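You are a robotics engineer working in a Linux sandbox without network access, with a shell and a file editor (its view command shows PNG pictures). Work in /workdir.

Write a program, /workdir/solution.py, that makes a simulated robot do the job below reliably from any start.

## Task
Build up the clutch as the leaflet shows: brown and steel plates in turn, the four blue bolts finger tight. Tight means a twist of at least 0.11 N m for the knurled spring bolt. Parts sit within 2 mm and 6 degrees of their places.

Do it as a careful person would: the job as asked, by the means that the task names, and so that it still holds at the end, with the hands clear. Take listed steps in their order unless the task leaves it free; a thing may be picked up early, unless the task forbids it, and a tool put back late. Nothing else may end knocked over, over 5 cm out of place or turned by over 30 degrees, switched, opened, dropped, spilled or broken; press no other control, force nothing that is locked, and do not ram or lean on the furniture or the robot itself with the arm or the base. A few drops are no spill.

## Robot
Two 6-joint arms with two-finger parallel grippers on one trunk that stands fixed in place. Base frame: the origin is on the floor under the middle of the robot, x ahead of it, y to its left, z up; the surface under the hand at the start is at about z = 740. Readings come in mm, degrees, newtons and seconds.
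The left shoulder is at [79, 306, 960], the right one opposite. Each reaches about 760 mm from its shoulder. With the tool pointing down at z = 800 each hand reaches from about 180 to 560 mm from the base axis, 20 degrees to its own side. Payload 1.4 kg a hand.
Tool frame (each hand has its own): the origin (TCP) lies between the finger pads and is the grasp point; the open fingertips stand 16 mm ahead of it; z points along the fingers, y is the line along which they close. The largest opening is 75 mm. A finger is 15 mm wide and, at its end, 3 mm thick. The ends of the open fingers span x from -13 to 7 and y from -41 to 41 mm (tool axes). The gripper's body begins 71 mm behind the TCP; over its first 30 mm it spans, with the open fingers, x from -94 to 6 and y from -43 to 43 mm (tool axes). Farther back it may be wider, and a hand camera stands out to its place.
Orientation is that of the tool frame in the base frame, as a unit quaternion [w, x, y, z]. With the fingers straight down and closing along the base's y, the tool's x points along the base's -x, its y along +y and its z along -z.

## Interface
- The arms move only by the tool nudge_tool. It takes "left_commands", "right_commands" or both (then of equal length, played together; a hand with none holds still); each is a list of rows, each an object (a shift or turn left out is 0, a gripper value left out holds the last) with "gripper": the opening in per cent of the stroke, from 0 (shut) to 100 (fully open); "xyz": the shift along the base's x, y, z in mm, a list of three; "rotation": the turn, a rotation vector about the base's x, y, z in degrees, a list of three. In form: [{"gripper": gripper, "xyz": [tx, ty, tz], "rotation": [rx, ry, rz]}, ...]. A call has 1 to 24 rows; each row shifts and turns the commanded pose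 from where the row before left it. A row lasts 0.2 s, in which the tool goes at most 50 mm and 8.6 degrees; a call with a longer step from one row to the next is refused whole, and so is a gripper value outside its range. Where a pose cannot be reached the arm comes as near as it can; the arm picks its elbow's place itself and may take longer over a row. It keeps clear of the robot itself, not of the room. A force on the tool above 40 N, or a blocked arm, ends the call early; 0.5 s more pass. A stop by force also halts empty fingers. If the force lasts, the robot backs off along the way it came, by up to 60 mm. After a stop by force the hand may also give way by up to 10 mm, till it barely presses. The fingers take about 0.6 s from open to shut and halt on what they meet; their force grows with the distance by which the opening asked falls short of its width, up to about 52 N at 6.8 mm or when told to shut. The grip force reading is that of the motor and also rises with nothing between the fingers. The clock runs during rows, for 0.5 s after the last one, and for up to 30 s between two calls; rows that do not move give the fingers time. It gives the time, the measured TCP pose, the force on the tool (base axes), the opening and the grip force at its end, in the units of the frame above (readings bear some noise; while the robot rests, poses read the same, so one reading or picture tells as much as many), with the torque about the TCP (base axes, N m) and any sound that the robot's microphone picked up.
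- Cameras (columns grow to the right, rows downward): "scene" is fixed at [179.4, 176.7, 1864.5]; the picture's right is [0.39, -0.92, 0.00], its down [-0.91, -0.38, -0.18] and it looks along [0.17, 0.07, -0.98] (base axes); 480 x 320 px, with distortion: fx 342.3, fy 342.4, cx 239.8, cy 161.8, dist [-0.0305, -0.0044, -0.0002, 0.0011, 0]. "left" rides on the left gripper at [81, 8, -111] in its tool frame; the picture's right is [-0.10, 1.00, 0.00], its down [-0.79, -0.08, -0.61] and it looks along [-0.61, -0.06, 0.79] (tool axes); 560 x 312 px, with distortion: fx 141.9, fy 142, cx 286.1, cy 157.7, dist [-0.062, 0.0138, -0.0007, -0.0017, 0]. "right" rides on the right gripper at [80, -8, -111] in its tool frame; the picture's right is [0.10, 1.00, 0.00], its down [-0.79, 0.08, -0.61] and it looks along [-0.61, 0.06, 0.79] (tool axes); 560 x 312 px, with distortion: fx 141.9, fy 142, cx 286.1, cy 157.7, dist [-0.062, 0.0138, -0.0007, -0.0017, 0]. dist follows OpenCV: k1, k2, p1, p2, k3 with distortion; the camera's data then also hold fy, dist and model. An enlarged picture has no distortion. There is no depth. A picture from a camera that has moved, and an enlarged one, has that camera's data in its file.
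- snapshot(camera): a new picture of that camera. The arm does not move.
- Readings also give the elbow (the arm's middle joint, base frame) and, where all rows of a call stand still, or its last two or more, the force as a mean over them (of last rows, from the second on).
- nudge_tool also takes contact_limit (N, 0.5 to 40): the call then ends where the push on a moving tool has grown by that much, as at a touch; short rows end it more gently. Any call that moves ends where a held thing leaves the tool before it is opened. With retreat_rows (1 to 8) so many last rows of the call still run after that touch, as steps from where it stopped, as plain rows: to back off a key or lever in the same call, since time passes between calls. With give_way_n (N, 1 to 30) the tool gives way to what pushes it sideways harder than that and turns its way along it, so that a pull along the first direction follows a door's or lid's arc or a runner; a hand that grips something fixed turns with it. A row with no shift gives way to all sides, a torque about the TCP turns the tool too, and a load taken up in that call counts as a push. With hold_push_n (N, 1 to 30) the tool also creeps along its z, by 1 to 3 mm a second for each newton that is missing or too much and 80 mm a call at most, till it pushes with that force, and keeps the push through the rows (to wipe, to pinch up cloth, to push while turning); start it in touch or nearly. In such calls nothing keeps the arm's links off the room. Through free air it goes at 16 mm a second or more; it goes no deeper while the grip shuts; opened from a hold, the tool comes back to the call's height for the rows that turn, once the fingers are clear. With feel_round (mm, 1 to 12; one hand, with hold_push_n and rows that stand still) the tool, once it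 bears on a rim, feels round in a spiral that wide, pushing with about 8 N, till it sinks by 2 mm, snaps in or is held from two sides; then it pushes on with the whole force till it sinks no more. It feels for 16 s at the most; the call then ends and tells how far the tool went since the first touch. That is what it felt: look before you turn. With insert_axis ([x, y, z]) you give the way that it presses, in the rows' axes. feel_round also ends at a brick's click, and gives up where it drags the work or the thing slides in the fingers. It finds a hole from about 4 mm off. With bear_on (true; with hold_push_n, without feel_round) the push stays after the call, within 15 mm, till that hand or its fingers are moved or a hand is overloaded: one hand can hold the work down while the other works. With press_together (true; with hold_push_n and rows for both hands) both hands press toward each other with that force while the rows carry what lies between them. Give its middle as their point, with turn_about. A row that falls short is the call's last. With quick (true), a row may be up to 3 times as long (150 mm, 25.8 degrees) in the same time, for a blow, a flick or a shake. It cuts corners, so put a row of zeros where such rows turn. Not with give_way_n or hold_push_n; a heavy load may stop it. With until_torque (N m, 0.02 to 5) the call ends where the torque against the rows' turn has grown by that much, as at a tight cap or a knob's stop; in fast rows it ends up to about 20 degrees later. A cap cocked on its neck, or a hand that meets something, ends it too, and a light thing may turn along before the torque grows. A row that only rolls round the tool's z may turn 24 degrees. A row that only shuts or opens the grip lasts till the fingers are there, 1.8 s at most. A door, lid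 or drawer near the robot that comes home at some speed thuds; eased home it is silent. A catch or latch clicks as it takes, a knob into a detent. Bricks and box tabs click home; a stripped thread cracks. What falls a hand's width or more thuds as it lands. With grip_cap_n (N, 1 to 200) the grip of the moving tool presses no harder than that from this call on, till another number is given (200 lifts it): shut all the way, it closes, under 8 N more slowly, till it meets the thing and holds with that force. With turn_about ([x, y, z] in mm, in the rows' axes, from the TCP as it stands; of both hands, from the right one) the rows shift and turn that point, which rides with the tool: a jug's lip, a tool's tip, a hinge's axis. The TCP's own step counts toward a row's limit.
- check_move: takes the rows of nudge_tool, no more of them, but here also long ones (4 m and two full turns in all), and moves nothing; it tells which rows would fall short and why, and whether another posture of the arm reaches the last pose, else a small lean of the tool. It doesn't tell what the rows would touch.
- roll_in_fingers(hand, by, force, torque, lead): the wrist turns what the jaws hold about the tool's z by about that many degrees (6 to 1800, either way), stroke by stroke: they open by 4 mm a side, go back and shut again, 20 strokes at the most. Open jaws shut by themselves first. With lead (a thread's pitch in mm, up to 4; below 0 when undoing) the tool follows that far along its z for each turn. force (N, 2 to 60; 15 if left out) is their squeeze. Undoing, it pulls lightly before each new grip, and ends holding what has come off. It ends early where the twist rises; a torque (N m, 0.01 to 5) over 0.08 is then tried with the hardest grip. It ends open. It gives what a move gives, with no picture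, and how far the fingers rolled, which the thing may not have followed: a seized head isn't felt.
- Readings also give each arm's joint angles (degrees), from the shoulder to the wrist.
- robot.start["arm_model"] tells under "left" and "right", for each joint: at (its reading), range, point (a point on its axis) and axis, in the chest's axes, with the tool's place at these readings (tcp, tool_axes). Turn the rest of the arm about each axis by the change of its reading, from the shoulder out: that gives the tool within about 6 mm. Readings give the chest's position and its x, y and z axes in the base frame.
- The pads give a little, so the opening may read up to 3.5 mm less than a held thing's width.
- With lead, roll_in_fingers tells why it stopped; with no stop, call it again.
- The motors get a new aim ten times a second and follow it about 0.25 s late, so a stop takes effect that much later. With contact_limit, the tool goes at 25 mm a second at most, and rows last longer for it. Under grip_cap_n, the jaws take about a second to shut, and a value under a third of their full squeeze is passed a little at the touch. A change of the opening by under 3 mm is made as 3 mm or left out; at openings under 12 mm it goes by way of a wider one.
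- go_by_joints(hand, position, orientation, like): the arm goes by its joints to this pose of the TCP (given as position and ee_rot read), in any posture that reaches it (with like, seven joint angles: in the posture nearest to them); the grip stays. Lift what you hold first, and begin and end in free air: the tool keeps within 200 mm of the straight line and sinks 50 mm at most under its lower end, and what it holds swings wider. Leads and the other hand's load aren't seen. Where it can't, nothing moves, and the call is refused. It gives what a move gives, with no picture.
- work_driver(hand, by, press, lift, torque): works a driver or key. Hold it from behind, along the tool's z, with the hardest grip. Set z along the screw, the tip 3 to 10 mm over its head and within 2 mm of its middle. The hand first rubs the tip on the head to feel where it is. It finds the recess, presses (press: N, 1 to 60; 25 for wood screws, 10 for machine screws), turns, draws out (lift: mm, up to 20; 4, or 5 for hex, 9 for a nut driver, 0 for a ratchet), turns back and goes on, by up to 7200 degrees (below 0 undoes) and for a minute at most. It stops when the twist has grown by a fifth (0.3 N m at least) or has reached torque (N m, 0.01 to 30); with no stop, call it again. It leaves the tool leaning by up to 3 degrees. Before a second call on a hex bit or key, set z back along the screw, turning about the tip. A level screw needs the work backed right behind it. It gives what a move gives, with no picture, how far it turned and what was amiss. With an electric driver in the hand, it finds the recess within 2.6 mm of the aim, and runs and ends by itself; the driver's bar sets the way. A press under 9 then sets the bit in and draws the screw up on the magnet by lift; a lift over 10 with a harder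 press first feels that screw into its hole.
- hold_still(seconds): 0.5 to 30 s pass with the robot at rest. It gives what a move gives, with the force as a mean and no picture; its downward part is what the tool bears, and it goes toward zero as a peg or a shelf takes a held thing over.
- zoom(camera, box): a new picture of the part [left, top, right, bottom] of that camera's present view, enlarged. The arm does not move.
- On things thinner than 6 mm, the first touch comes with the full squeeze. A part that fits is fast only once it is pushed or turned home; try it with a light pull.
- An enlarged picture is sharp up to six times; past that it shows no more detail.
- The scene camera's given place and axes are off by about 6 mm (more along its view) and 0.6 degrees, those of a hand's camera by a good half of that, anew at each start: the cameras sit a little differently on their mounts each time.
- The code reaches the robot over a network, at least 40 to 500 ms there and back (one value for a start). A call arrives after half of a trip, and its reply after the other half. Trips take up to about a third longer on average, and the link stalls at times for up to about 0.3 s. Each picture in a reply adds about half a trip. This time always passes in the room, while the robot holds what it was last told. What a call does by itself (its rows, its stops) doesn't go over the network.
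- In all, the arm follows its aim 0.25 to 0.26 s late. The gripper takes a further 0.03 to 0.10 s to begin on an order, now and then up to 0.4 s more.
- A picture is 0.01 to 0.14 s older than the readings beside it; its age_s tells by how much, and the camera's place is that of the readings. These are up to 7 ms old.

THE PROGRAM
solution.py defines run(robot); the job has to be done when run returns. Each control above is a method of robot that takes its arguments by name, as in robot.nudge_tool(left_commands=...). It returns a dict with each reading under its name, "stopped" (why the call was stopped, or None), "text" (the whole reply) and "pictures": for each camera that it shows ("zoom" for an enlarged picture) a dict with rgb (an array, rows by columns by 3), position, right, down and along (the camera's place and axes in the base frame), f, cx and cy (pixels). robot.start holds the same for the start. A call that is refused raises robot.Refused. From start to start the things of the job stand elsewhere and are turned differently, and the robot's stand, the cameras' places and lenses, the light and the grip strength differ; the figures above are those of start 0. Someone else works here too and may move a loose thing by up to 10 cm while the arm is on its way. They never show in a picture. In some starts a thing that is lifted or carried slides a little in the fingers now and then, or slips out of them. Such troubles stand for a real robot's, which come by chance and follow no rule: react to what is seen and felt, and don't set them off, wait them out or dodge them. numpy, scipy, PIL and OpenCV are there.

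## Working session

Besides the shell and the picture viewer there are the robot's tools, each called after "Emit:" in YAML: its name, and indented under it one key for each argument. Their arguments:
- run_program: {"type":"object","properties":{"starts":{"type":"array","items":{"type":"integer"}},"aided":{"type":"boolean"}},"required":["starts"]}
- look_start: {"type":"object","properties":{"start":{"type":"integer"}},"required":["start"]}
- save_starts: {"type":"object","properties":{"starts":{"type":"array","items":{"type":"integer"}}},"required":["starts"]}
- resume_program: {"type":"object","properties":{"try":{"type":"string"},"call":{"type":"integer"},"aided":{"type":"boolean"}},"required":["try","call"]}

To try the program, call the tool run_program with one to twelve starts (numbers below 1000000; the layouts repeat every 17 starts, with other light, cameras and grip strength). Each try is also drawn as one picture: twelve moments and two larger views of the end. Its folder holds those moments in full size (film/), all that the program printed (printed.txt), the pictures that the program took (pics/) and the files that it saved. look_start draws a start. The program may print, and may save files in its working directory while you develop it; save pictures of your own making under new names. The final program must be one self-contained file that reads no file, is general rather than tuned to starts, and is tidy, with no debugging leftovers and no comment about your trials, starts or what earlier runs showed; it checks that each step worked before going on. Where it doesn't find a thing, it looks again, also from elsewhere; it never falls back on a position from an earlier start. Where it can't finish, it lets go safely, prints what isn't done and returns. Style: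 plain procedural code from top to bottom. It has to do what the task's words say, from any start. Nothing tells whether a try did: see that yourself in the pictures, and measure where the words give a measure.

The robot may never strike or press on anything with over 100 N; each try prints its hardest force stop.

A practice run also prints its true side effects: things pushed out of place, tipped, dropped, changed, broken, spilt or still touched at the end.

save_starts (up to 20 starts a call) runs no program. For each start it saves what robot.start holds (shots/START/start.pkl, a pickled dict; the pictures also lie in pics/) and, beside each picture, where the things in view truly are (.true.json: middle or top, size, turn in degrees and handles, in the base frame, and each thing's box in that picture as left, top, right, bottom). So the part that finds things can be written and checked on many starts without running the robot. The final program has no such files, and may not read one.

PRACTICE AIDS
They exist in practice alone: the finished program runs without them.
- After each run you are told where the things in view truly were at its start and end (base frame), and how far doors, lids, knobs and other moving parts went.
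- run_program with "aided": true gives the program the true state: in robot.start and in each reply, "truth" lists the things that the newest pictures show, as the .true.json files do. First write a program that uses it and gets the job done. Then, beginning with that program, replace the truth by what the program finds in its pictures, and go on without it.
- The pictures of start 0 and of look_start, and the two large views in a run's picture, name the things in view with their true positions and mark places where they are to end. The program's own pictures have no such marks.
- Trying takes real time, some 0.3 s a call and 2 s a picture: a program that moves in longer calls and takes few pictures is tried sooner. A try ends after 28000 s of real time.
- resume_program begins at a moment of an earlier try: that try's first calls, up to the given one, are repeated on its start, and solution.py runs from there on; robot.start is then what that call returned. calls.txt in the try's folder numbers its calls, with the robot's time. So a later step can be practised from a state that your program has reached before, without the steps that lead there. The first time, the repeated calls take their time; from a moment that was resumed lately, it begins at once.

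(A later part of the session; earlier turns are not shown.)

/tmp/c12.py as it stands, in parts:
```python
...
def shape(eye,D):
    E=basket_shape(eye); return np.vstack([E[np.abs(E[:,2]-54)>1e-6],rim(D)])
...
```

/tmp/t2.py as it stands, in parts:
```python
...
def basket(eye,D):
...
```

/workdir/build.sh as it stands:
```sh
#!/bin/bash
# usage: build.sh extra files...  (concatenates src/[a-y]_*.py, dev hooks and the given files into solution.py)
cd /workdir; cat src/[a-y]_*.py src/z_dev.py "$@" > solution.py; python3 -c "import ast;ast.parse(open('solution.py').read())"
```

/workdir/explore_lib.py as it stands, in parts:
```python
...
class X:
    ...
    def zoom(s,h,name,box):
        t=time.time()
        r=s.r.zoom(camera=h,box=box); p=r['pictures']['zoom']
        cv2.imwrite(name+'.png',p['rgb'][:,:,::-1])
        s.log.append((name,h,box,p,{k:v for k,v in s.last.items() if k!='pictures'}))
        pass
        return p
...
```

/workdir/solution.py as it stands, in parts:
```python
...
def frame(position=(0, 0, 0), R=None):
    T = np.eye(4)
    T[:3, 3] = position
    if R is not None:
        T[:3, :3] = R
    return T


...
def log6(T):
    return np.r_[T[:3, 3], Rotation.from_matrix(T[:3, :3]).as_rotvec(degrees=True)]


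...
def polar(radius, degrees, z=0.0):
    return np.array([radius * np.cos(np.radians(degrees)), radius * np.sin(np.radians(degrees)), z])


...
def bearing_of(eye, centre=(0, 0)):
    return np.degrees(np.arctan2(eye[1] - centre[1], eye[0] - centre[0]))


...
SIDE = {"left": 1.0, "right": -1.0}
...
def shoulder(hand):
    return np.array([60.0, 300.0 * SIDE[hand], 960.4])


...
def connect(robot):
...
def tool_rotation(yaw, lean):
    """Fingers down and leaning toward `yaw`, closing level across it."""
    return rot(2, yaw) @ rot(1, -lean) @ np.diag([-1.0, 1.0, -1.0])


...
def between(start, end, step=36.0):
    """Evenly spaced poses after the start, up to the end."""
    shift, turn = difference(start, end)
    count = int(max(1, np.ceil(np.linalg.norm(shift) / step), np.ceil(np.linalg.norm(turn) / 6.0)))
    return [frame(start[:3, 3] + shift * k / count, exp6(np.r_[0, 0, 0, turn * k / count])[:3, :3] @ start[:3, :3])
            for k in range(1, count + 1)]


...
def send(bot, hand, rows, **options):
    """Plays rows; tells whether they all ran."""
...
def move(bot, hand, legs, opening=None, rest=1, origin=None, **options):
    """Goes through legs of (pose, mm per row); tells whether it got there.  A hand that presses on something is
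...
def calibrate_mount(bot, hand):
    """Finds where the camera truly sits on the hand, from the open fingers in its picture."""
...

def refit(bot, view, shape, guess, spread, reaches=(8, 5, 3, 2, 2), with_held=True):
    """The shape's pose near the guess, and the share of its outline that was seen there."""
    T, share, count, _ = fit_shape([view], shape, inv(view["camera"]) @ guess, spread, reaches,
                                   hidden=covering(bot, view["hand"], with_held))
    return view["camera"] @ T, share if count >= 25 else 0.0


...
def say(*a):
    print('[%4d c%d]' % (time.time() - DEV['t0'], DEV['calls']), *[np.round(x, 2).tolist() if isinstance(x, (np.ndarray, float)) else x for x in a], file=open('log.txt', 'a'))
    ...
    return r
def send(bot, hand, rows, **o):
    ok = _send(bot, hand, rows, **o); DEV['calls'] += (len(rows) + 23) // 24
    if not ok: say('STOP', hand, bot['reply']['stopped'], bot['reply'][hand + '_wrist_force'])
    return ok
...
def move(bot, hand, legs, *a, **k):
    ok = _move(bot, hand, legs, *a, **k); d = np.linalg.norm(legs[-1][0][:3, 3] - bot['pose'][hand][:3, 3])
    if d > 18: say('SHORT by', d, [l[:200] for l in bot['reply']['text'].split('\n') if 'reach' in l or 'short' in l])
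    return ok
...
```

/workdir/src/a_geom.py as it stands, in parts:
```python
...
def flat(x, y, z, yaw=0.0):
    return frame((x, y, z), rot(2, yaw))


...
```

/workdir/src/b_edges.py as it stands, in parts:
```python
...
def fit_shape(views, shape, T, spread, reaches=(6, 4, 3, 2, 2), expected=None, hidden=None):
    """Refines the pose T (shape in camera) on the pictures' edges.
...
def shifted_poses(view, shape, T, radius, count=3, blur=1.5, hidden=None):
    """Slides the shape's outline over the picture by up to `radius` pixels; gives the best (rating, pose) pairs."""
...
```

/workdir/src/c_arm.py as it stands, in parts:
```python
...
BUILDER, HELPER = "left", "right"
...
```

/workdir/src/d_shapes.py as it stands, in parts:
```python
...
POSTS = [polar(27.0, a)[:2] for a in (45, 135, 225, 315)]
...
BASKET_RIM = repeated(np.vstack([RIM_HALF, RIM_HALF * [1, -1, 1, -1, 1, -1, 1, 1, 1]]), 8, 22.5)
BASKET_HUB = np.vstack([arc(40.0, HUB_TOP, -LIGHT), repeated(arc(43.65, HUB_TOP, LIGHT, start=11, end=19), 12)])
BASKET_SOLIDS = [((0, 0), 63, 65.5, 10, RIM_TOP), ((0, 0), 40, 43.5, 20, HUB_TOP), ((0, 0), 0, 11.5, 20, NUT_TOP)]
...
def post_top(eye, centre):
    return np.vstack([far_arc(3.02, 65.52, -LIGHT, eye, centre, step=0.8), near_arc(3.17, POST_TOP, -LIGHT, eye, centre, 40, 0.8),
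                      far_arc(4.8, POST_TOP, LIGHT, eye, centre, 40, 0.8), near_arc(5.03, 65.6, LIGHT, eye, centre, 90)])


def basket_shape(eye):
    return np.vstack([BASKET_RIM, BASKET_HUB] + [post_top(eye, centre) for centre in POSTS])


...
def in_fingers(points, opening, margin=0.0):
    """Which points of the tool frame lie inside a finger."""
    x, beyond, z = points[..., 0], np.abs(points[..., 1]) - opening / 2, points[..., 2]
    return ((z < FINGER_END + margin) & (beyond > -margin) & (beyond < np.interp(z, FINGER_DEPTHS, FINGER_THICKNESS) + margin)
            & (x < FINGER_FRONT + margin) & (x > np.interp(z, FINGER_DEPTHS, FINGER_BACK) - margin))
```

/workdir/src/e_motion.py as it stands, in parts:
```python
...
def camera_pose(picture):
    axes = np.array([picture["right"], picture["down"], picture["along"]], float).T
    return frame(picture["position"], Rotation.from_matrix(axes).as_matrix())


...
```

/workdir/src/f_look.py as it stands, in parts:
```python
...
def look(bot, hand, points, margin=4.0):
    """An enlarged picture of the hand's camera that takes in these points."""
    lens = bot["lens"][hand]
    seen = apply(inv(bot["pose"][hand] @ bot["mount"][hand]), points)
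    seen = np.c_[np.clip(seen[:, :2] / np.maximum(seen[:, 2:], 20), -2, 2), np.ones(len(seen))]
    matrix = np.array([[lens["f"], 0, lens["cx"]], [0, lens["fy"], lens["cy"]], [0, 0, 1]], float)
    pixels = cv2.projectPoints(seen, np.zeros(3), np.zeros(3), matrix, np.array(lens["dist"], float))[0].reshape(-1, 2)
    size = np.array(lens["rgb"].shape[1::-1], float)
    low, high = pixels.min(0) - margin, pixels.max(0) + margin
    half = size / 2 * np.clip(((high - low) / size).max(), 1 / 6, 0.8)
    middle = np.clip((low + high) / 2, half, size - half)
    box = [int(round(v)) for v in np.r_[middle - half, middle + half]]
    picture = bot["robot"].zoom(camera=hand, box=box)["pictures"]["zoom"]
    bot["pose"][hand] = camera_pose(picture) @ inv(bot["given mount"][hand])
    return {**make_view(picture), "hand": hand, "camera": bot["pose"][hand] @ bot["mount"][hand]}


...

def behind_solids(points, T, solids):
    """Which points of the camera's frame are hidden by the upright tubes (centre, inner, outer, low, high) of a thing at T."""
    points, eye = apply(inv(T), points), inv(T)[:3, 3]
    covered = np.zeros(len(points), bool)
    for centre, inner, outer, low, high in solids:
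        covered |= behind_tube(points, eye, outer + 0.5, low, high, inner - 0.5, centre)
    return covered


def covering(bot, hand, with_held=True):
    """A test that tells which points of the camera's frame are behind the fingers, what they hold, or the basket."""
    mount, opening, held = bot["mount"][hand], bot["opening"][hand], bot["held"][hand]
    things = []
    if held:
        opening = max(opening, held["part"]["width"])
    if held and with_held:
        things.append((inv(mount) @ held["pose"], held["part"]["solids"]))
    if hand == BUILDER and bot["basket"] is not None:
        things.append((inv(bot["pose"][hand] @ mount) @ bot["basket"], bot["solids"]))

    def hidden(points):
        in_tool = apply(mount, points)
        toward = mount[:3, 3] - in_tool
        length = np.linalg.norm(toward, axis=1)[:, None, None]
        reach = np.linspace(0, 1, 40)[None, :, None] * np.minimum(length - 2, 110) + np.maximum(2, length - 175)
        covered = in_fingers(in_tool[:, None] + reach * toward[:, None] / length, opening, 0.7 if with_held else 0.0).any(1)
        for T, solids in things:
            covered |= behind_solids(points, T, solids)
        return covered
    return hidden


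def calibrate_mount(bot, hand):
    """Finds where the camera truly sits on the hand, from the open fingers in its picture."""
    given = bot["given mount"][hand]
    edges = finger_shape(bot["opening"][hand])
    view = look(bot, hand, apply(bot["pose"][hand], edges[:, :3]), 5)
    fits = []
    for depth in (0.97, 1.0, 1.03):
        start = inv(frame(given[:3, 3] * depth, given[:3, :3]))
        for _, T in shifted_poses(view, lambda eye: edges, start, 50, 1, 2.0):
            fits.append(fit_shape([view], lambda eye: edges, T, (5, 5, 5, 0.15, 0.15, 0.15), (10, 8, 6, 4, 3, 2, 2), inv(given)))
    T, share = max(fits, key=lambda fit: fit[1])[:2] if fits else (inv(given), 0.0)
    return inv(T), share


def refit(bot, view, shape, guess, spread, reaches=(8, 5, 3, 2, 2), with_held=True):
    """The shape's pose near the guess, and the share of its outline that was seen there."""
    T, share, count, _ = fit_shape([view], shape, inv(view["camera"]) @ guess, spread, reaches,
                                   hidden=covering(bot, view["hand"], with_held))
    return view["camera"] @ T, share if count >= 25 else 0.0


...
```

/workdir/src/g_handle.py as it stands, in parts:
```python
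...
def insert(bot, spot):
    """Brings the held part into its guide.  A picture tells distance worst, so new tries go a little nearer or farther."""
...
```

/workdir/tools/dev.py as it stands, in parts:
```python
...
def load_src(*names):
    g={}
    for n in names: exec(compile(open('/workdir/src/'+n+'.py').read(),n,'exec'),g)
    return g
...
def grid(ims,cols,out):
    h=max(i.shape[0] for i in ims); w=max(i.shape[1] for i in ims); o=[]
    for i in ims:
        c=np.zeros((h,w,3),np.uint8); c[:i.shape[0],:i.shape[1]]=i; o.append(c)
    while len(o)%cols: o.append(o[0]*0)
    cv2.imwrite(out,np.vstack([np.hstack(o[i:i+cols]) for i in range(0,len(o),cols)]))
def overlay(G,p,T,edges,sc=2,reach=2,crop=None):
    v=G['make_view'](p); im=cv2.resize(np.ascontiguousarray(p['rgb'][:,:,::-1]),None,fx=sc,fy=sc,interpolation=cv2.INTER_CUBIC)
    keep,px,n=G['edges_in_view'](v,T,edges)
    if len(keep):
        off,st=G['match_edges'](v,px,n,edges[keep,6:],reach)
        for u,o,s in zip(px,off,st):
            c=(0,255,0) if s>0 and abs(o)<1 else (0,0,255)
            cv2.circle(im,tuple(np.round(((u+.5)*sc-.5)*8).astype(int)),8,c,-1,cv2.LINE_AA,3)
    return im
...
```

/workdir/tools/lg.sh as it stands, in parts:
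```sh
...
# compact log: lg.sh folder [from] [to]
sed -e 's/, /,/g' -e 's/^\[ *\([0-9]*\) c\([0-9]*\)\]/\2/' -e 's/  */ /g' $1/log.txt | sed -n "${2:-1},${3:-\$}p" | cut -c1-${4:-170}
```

View /tmp/m.png

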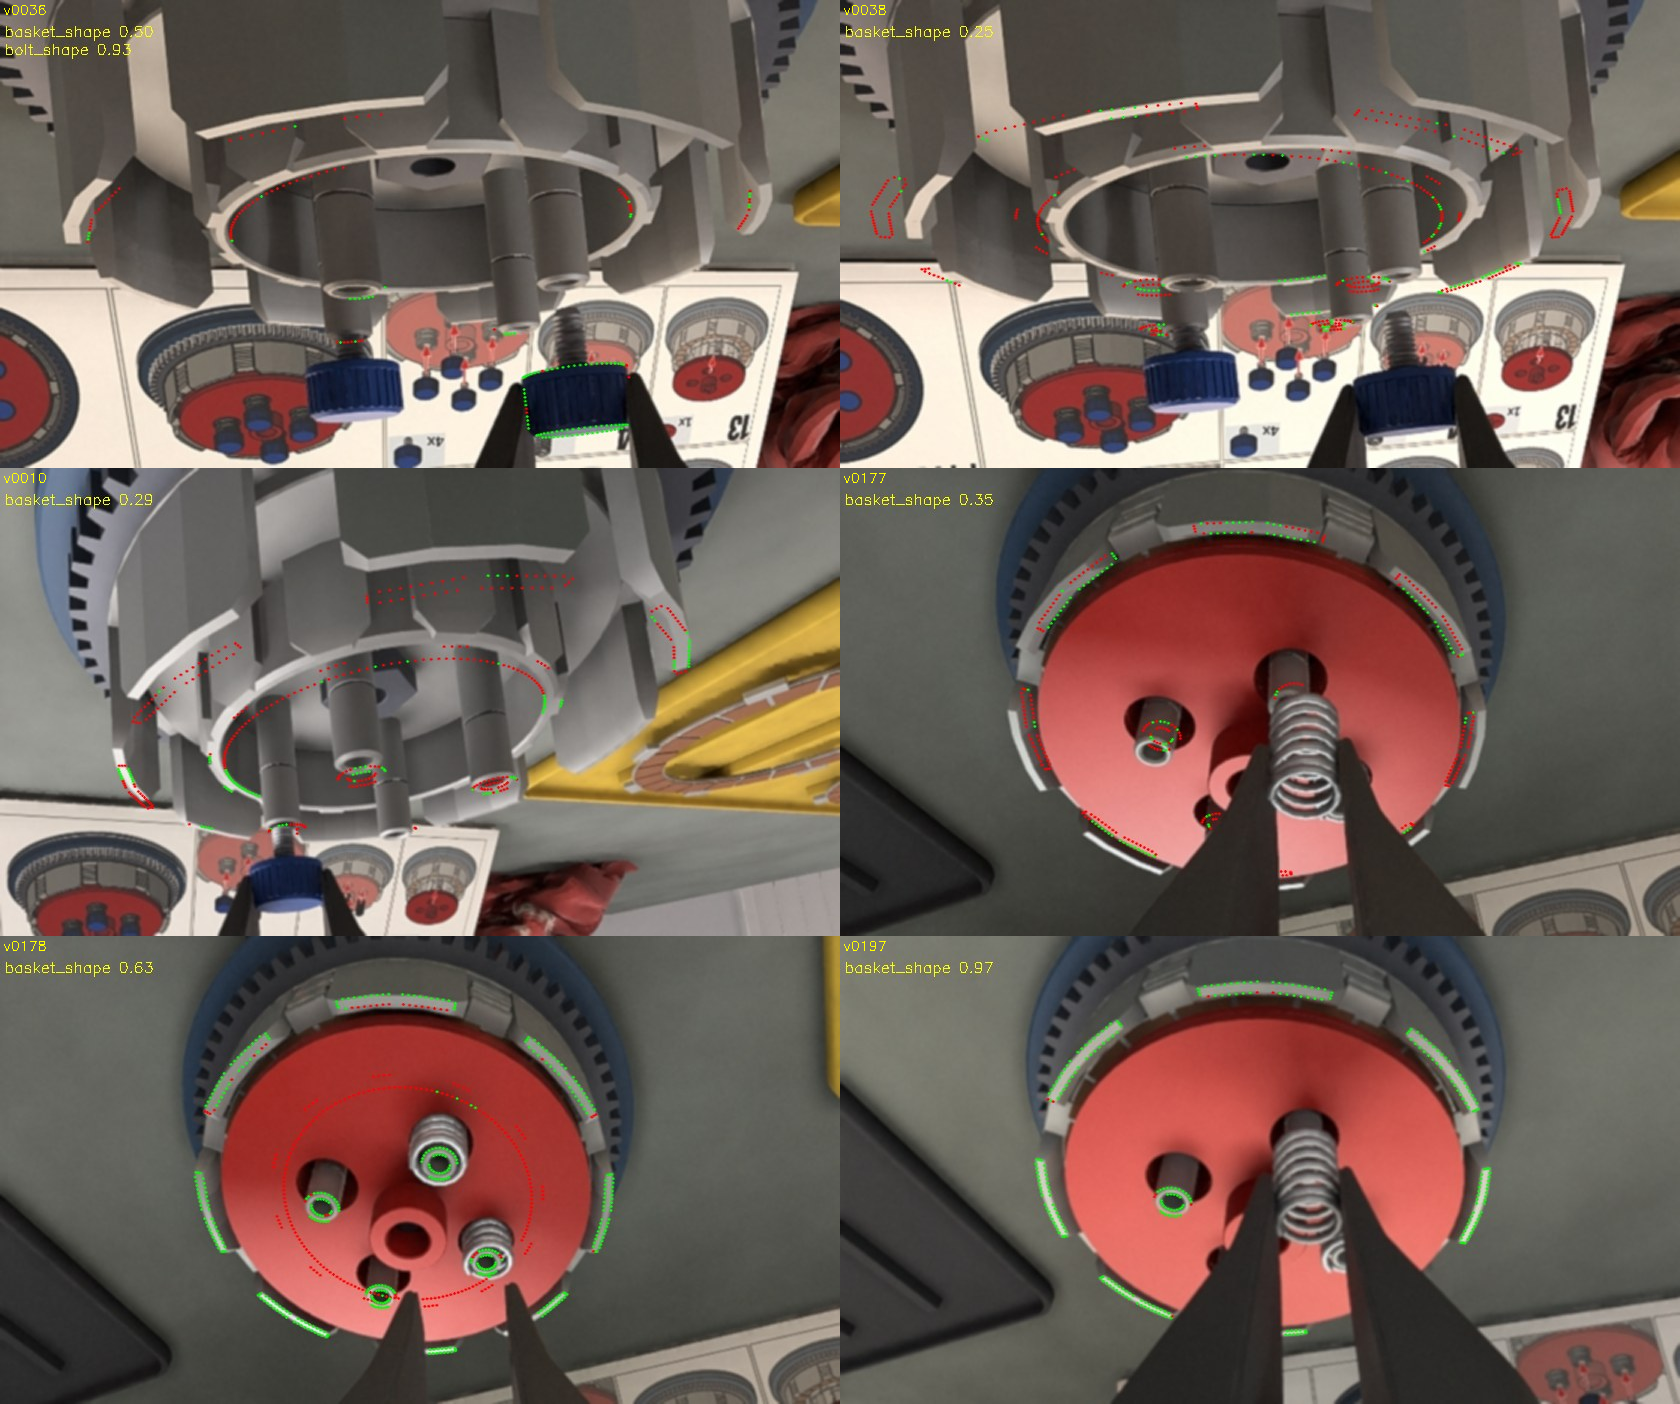

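```bash
cd /workdir && cat > tools/replay.py <<'EOF'
import sys,json,time; sys.path.insert(0,'/workdir/tools')
from dev import *
def load_all():
    return load_src(*[os.path.basename(f)[:-3] for f in sorted(glob.glob('/workdir/src/[a-y]_*.py'))])
def views(folder):
    f=open(folder+'/views.pkl','rb'); V=[]
    while True:
        try: V.append(pickle.load(f))
        except EOFError: break
    Z=sorted(glob.glob(folder+'/pics/*_zoom.png'),key=lambda p:int(os.path.basename(p).split('_')[0]))
    L={}
    for l in open(folder+'/log.txt'):
        try: c=int(l.split('c')[1].split(']')[0])
        except: continue
        L.setdefault(c,[]).append(l.split(']',1)[1].strip())
    for v in V:
        if v['n']<=len(Z): v['file']=Z[v['n']-1]
        v['log']=L.get(v['call'],[]); v['folder']=folder
    return [v for v in V if 'file' in v]
def rebuild(G,v):
    p=json.load(open(v['file'][:-3]+'json')); p['rgb']=cv2.imread(v['file'])[:,:,::-1]
    hand=v['hand']; view={**G['make_view'](p),'hand':hand,'camera':v['camera']}
    held=v['held'] and {**v['held'],'part':G['PARTS'][v['name']]}
    bot={'mount':{hand:v['mount']},'pose':{hand:v['pose']},'opening':{hand:v['opening']},'held':{hand:held},'basket':v['basket'],'solids':v['solids']}
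    return bot,view,p
def show(G,bot,view,shape,W,label='',hidden=None,sc=1.5):
    inv,apply=G['inv'],G['apply']; T=inv(view['camera'])@W; E=shape(inv(T)[:3,3])
    if hidden is not None: E=E[~hidden(apply(T,E[:,:3]))]
    keep,px,n=G['edges_in_view'](view,T,E)
    im=cv2.resize(np.clip(view['image'],0,255).astype(np.uint8)[:,:,::-1],None,fx=sc,fy=sc,interpolation=cv2.INTER_CUBIC)
    if len(keep):
        off,st=G['match_edges'](view,px,n,E[keep,6:],2)
        for u,o,s in zip(px,off,st): cv2.circle(im,tuple(np.round(((u+.5)*sc-.5)*8).astype(int)),6,(0,255,0) if s>0 and abs(o)<1 else (0,0,255),-1,cv2.LINE_AA,3)
    cv2.putText(im,label,(4,16),0,.5,(0,255,255),1); return im
EOF
cat runs/024_start2/pics/014_zoom.json | head -c 600; python - <<'EOF'
import re
p='/workdir/src/f_look.py'; s=open(p).read()
a=s.index('def covering'); b=s.index('def calibrate_mount')
s=s[:a]+'''def covering(bot, hand, with_held=True, with_basket=True):
    """A test that tells which points of the camera's frame are behind the fingers, what they hold, or the basket."""
    mount, opening, held = bot["mount"][hand], bot["opening"][hand], bot["held"][hand]
    things = []
    if held:
        opening = max(opening, held["part"]["width"])
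    if held and with_held:
        things.append((inv(mount) @ held["pose"], held["part"]["solids"]))
    if with_basket and hand == BUILDER and bot["basket"] is not None:
        things.append((inv(bot["pose"][hand] @ mount) @ bot["basket"], bot["solids"]))

    def hidden(points):
        in_tool = apply(mount, points)
        toward = mount[:3, 3] - in_tool
        length = np.linalg.norm(toward, axis=1)[:, None, None]
        reach = np.linspace(0, 1, 30)[None, :, None] * np.minimum(length - 2, 110) + np.maximum(2, length - 175)
        covered = in_fingers(in_tool[:, None] + reach * toward[:, None] / length, opening, 0.7 if with_held else 0.0).any(1)
        for T, solids in things:
            covered |= behind_solids(apply(inv(T), points), inv(T)[:3, 3], solids)
        return covered
    return hidden


'''+s[b:]
s=s.replace('''def behind_solids(points, T, solids):
    """Which points of the camera's frame are hidden by the upright tubes (centre, inner, outer, low, high) of a thing at T."""
    points, eye = apply(inv(T), points), inv(T)[:3, 3]
''','''def behind_solids(points, eye, solids):
    """Which points are hidden from the eye by upright tubes, each (centre, inner, outer, low, high)."""
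''')
a=s.index('def refit')
s=s[:a]+'''def seen_edges(view, shape, T, hidden):
    """The shape as a fixed set of the samples that show when it is at T in the camera."""
    edges = shape(inv(T)[:3, 3])
    edges = edges[~hidden(apply(T, edges[:, :3]))]
    return lambda eye: edges


def refit(view, shape, guess, spread, hidden, expected=None):
    """The shape's pose near the guess, and the share of its outline that was seen there."""
    T = inv(view["camera"]) @ guess
    expected = T if expected is None else inv(view["camera"]) @ expected
    for reaches in ((12, 9, 6, 5), (4, 3, 2, 2)):
        T, share, count, _ = fit_shape([view], seen_edges(view, shape, T, hidden), T, spread, reaches, expected)
    return view["camera"] @ T, share if count >= 25 else 0.0


def search(view, shape, guess, spread, hidden, radius, yaws=(0,), enough=1.0):
    """Like refit, for a shape that may be up to `radius` mm off the guess and turned by any of the yaws."""
    best = refit(view, shape, guess, spread, hidden)
    if best[1] >= enough:
        return best
    start = inv(view["camera"]) @ guess
    pixels = min(150, radius * view["f"] / max(start[2, 3], 50))
    found = []
    for yaw in yaws:
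        for depth in (0.95, 1.0, 1.05):
            T = start @ flat(0, 0, 0, yaw)
            T[:3, 3] *= depth
            found += shifted_poses(view, shape, T, pixels, 2, 2.0, hidden)
    for _, T in sorted(found, key=lambda pair: -pair[0])[:4]:
        if best[1] < enough:
            best = max(best, refit(view, shape, view["camera"] @ T, spread, hidden), key=lambda fit: fit[1])
    return best
'''
open(p,'w').write(s)
p='/workdir/src/d_shapes.py'; s=open(p).read()
s=s.replace('''def basket_shape(eye):
    return np.vstack([BASKET_RIM, BASKET_HUB] + [post_top(eye, centre) for centre in POSTS])
''','''def basket_shape(eye, solids=BASKET_SOLIDS):
    """What shows of the basket with these solids in it."""
    edges = np.vstack([BASKET_RIM, BASKET_HUB] + [post_top(eye, centre) for centre in POSTS])
    return edges[~behind_solids(edges[:, :3], eye, solids)]
''')
open(p,'w').write(s)
EOF
cat > /tmp/t1.py <<'EOF'
import sys; sys.path.insert(0,'/workdir/tools')
from replay import *
G=load_all(); globals().update(G)
R=[];ims=[]
for folder in sys.argv[1:]:
    V=views(folder)
    for i,v in enumerate(V):
        b=[l for l in v['log'] if l.startswith('basket')]
        if not b: continue
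        old=float(b[0].split()[1])
        if old>0.8 and i%6: continue
        bot,view,p=rebuild(G,v); t=time.process_time()
        sh=lambda eye: basket_shape(eye,bot['solids']); hid=covering(bot,'left',True,False)
        P,s=search(view,sh,bot['basket'],(8,8,8,3,3,3),hid,25,enough=0.8)
        R.append((old,s,time.process_time()-t))
        if s<0.72: ims.append((s,show(G,bot,view,sh,P,'%s c%d old %.2f new %.2f'%(folder[5:],v['call'],old,s),hid)))
R=np.array(R); print(len(R),'old',np.percentile(R[:,0],[0,5,25,50]),'new',np.percentile(R[:,1],[0,5,25,50]),'cpu',R[:,2].mean())
ims.sort(key=lambda x:x[0]); print([round(i[0],2) for i in ims])
if ims: grid([i[1] for i in ims[:6]],2,'/tmp/m.png')
EOF
python /tmp/t1.py runs/022_start{0,1,2,4,16} runs/024_start{0,2,16}
```

```text
194 old [0.19  0.329 0.75  0.79 ] new [0.63414634 0.70995339 0.77427893 0.80459779] cpu 0.10101919415463922
[0.63, 0.66, 0.68, 0.69, 0.69, 0.69, 0.7, 0.71, 0.71, 0.71, 0.71, 0.71]cat: runs/024_start2/pics/014_zoom.json: No such file or directory
```

View /tmp/m.png

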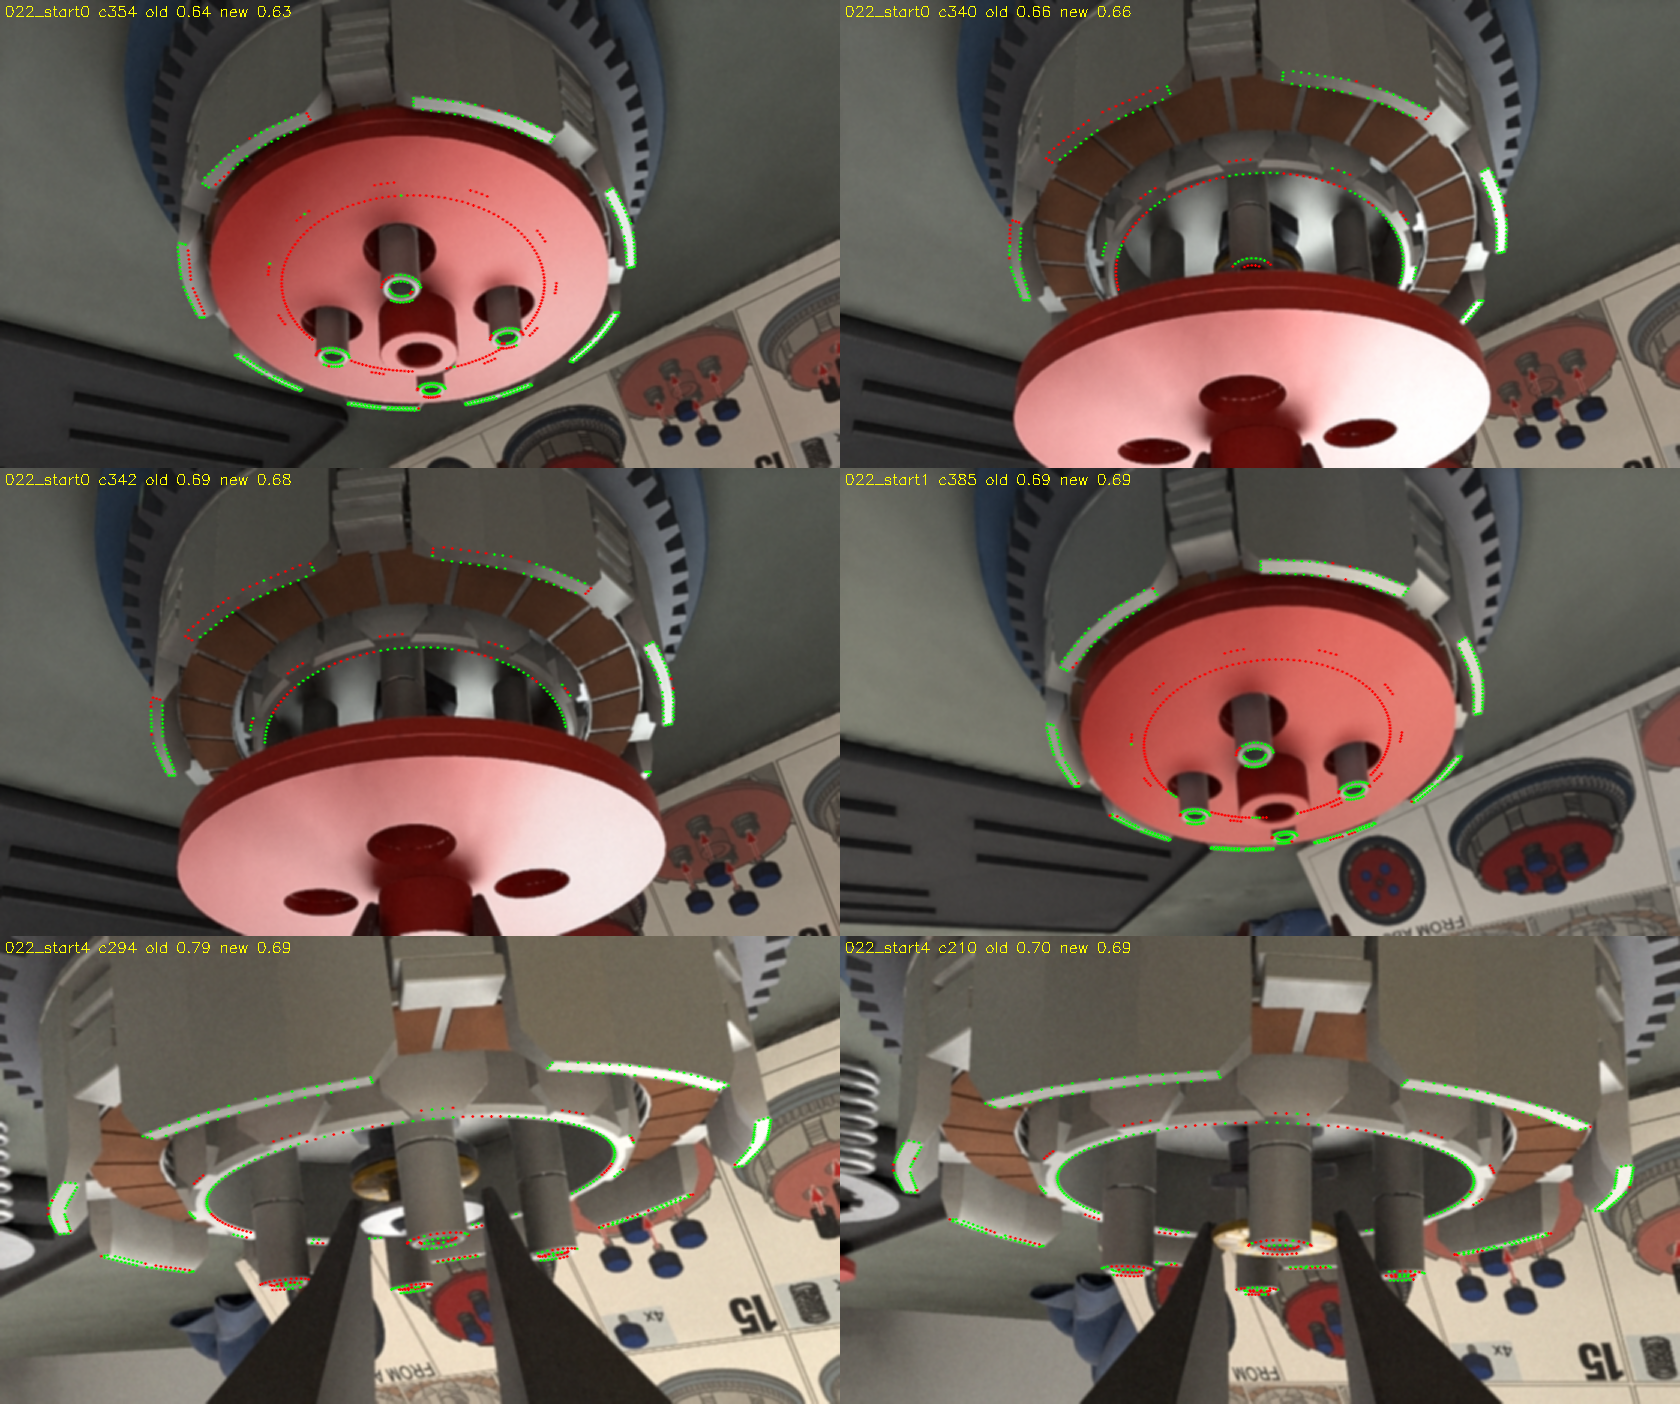

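```bash
cd /workdir && python - <<'EOF'
import sys; sys.path.insert(0,'tools')
from replay import *
G=load_all(); globals().update(G)
ims=[]
for s in range(17):
    st=pickle.load(open('shots/%d/start.pkl'%s,'rb')); p=st['pictures']['scene']; im=np.ascontiguousarray(p['rgb'][:,:,::-1]); C=camera_pose(p)
    def px(P):
        q=apply(inv(C),P); return np.round(q[:,:2]/q[:,2:]*p['f']+[p['cx'],p['cy']]).astype(np.int32)
    cv2.polylines(im,[px([[170,-480,740],[780,-480,740],[780,780,740],[170,780,740]])],True,(255,0,255),1)
    for sd in (1,-1): cv2.polylines(im,[px([[60,300*sd,960],[60,300*sd,1220],[130,570*sd,1100],[130,570*sd,900]])],False,(0,255,255),2)
    cv2.putText(im,'%d %s'%(s,np.round(p['position']).astype(int)),(3,14),0,.45,(0,255,255),1); ims.append(im[:, :])
grid([cv2.resize(i,None,fx=.84,fy=.84,interpolation=cv2.INTER_AREA) for i in ims],4,'/tmp/m.png')
EOF
```

```text
(no output)
```

View /tmp/m.png

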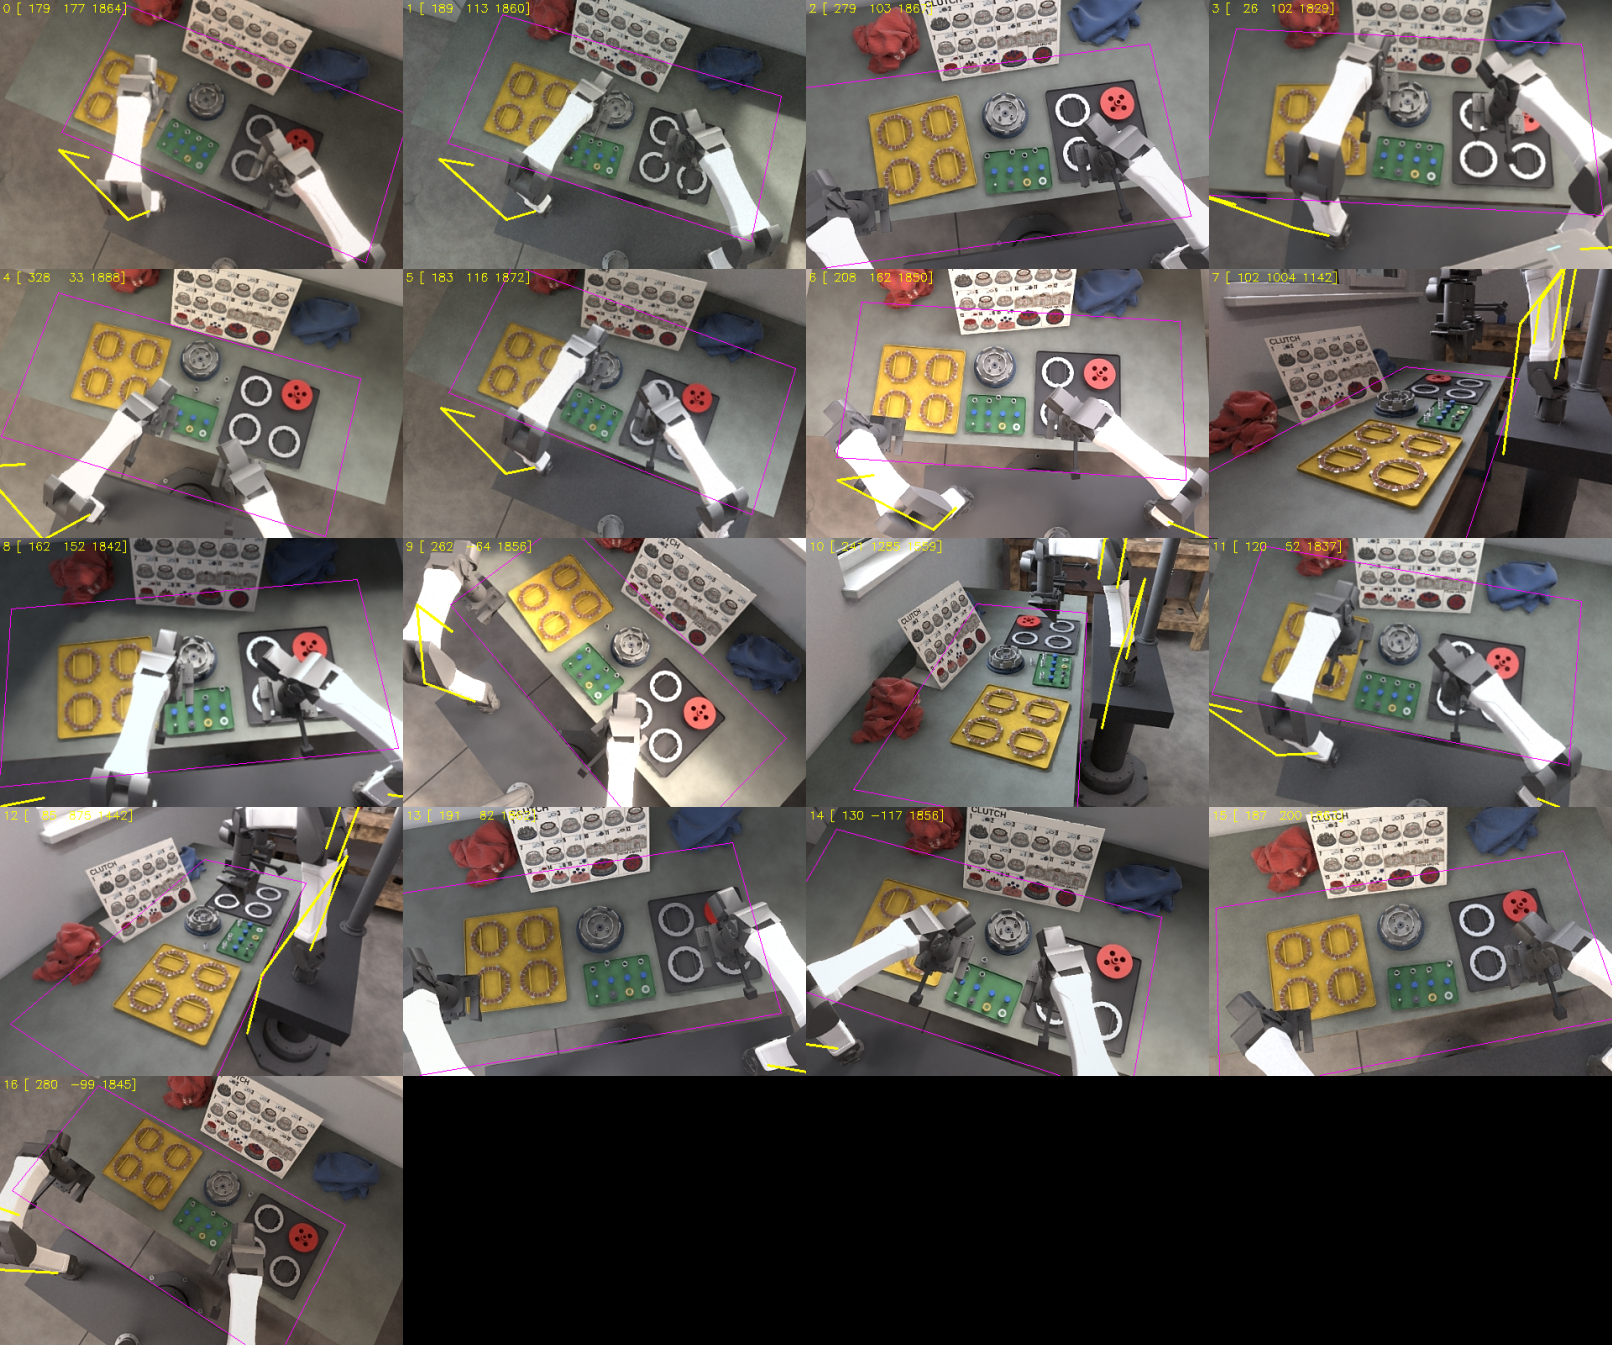

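```bash
cd /workdir && cat runs/024_start2/pics/001_zoom.json | tr -d ' \n' | head -c 700; echo; cat runs/024_start2/pics/000_left.json | tr -d ' \n' | head -c 600; echo
cat > /tmp/run14.py <<'EOF'

def cruise(hand, start, end):
    """Poses along the straight line, kept away from the arm's own base."""
    reach = [np.linalg.norm(T[:2, 3] - shoulder(hand)[:2]) for T in (start, end)]
    legs = []
    for T in between(start, end, 40):
        out = np.r_[T[:2, 3] - shoulder(hand)[:2], 0]
        legs.append((frame(out * max(0.0, min(290.0, *reach) / np.linalg.norm(out) - 1)) @ T, 48))
    return legs

def tiles(robot, cam, size, name):
    out = []
    for i in range(6):
        for j in range(6):
            box = [int(round(size[0] * i / 6)), int(round(size[1] * j / 6)), int(round(size[0] * (i + 1) / 6)), int(round(size[1] * (j + 1) / 6))]
            p = robot.zoom(camera=cam, box=box)['pictures']['zoom']; out.append({**{k: v for k, v in p.items() if k != 'rgb'}, 'box': box, 'png': cv2.imencode('.png', p['rgb'])[1]})
    pickle.dump(out, open(name, 'wb'))

def run(robot):
    bot = connect(robot); t = robot.start['truth']; t = t['things'] if isinstance(t, dict) else t
    for hand in SIDE:
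        bot['mount'][hand], share = calibrate_mount(bot, hand); say('mount', hand, share, log6(inv(bot['given mount'][hand]) @ bot['mount'][hand]))
    for hand in SIDE:
        goal = frame(shoulder(hand) + polar(290, 80 * SIDE[hand], -30), tool_rotation(80 * SIDE[hand], 0))
        say('park', hand, move(bot, hand, cruise(hand, bot['pose'][hand], goal), rest=2), bot['reply'][hand + '_joint angles'])
    r = robot.snapshot(camera='scene'); pickle.dump((r['truth'], r['pictures']['scene']), open('truth.pkl', 'wb'))
    tiles(robot, 'scene', (480, 320), 'scene.pkl')
    b = [x for x in t if 'basket' in x['name']][0]['centre']; point = np.array([b[0] - 130, b[1], 740.0]); hand = 'left'
    heading = bearing_of(point, shoulder(hand)); r = np.clip(np.linalg.norm((point - shoulder(hand))[:2]) - 75, 300, 540)
    goal = frame(shoulder(hand) + polar(r, heading, 0), tool_rotation(heading, 15))
    say('survey', move(bot, hand, cruise(hand, bot['pose'][hand], goal), 0, rest=3), bot['reply'][hand + '_joint angles'])
    r = robot.snapshot(camera='left'); pickle.dump((r['truth'], r['pictures']['left'], {k: v for k, v in bot.items() if k not in ('robot', 'reply')}), open('hand.pkl', 'wb'))
    tiles(robot, 'left', (560, 312), 'left.pkl')
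EOF
./build.sh /tmp/run14.py && python - <<'EOF'
s=open('/workdir/solution.py').read()
a=s.index('def refit(bot, view, shape, guess, spread, reaches=(8'); b=s.index('def send(bot, hand, rows, **o)')
open('/workdir/solution.py','w').write(s[:a]+s[b:])
EOF
python -c "import solution"
```

```text
{"position":[186.9,456.6,1131.9],"right":[0.0904,0.9959,0.0083],"down":[0.7853,-0.0763,0.6144],"along":[0.6125,-0.049,-0.789],"f":562.7,"cx":277.4,"cy":140.1,"age_s":0.02}
{"position":[186.9,456.6,1131.9],"right":[0.0905,0.9959,0.0081],"down":[0.7853,-0.0763,0.6144],"along":[0.6125,-0.0492,-0.789],"f":141.9,"cx":286.1,"cy":157.7,"fy":142.0,"dist":[-0.062,0.0138,-0.0007,-0.0017,0],"model":"radial","age_s":0.016}
```

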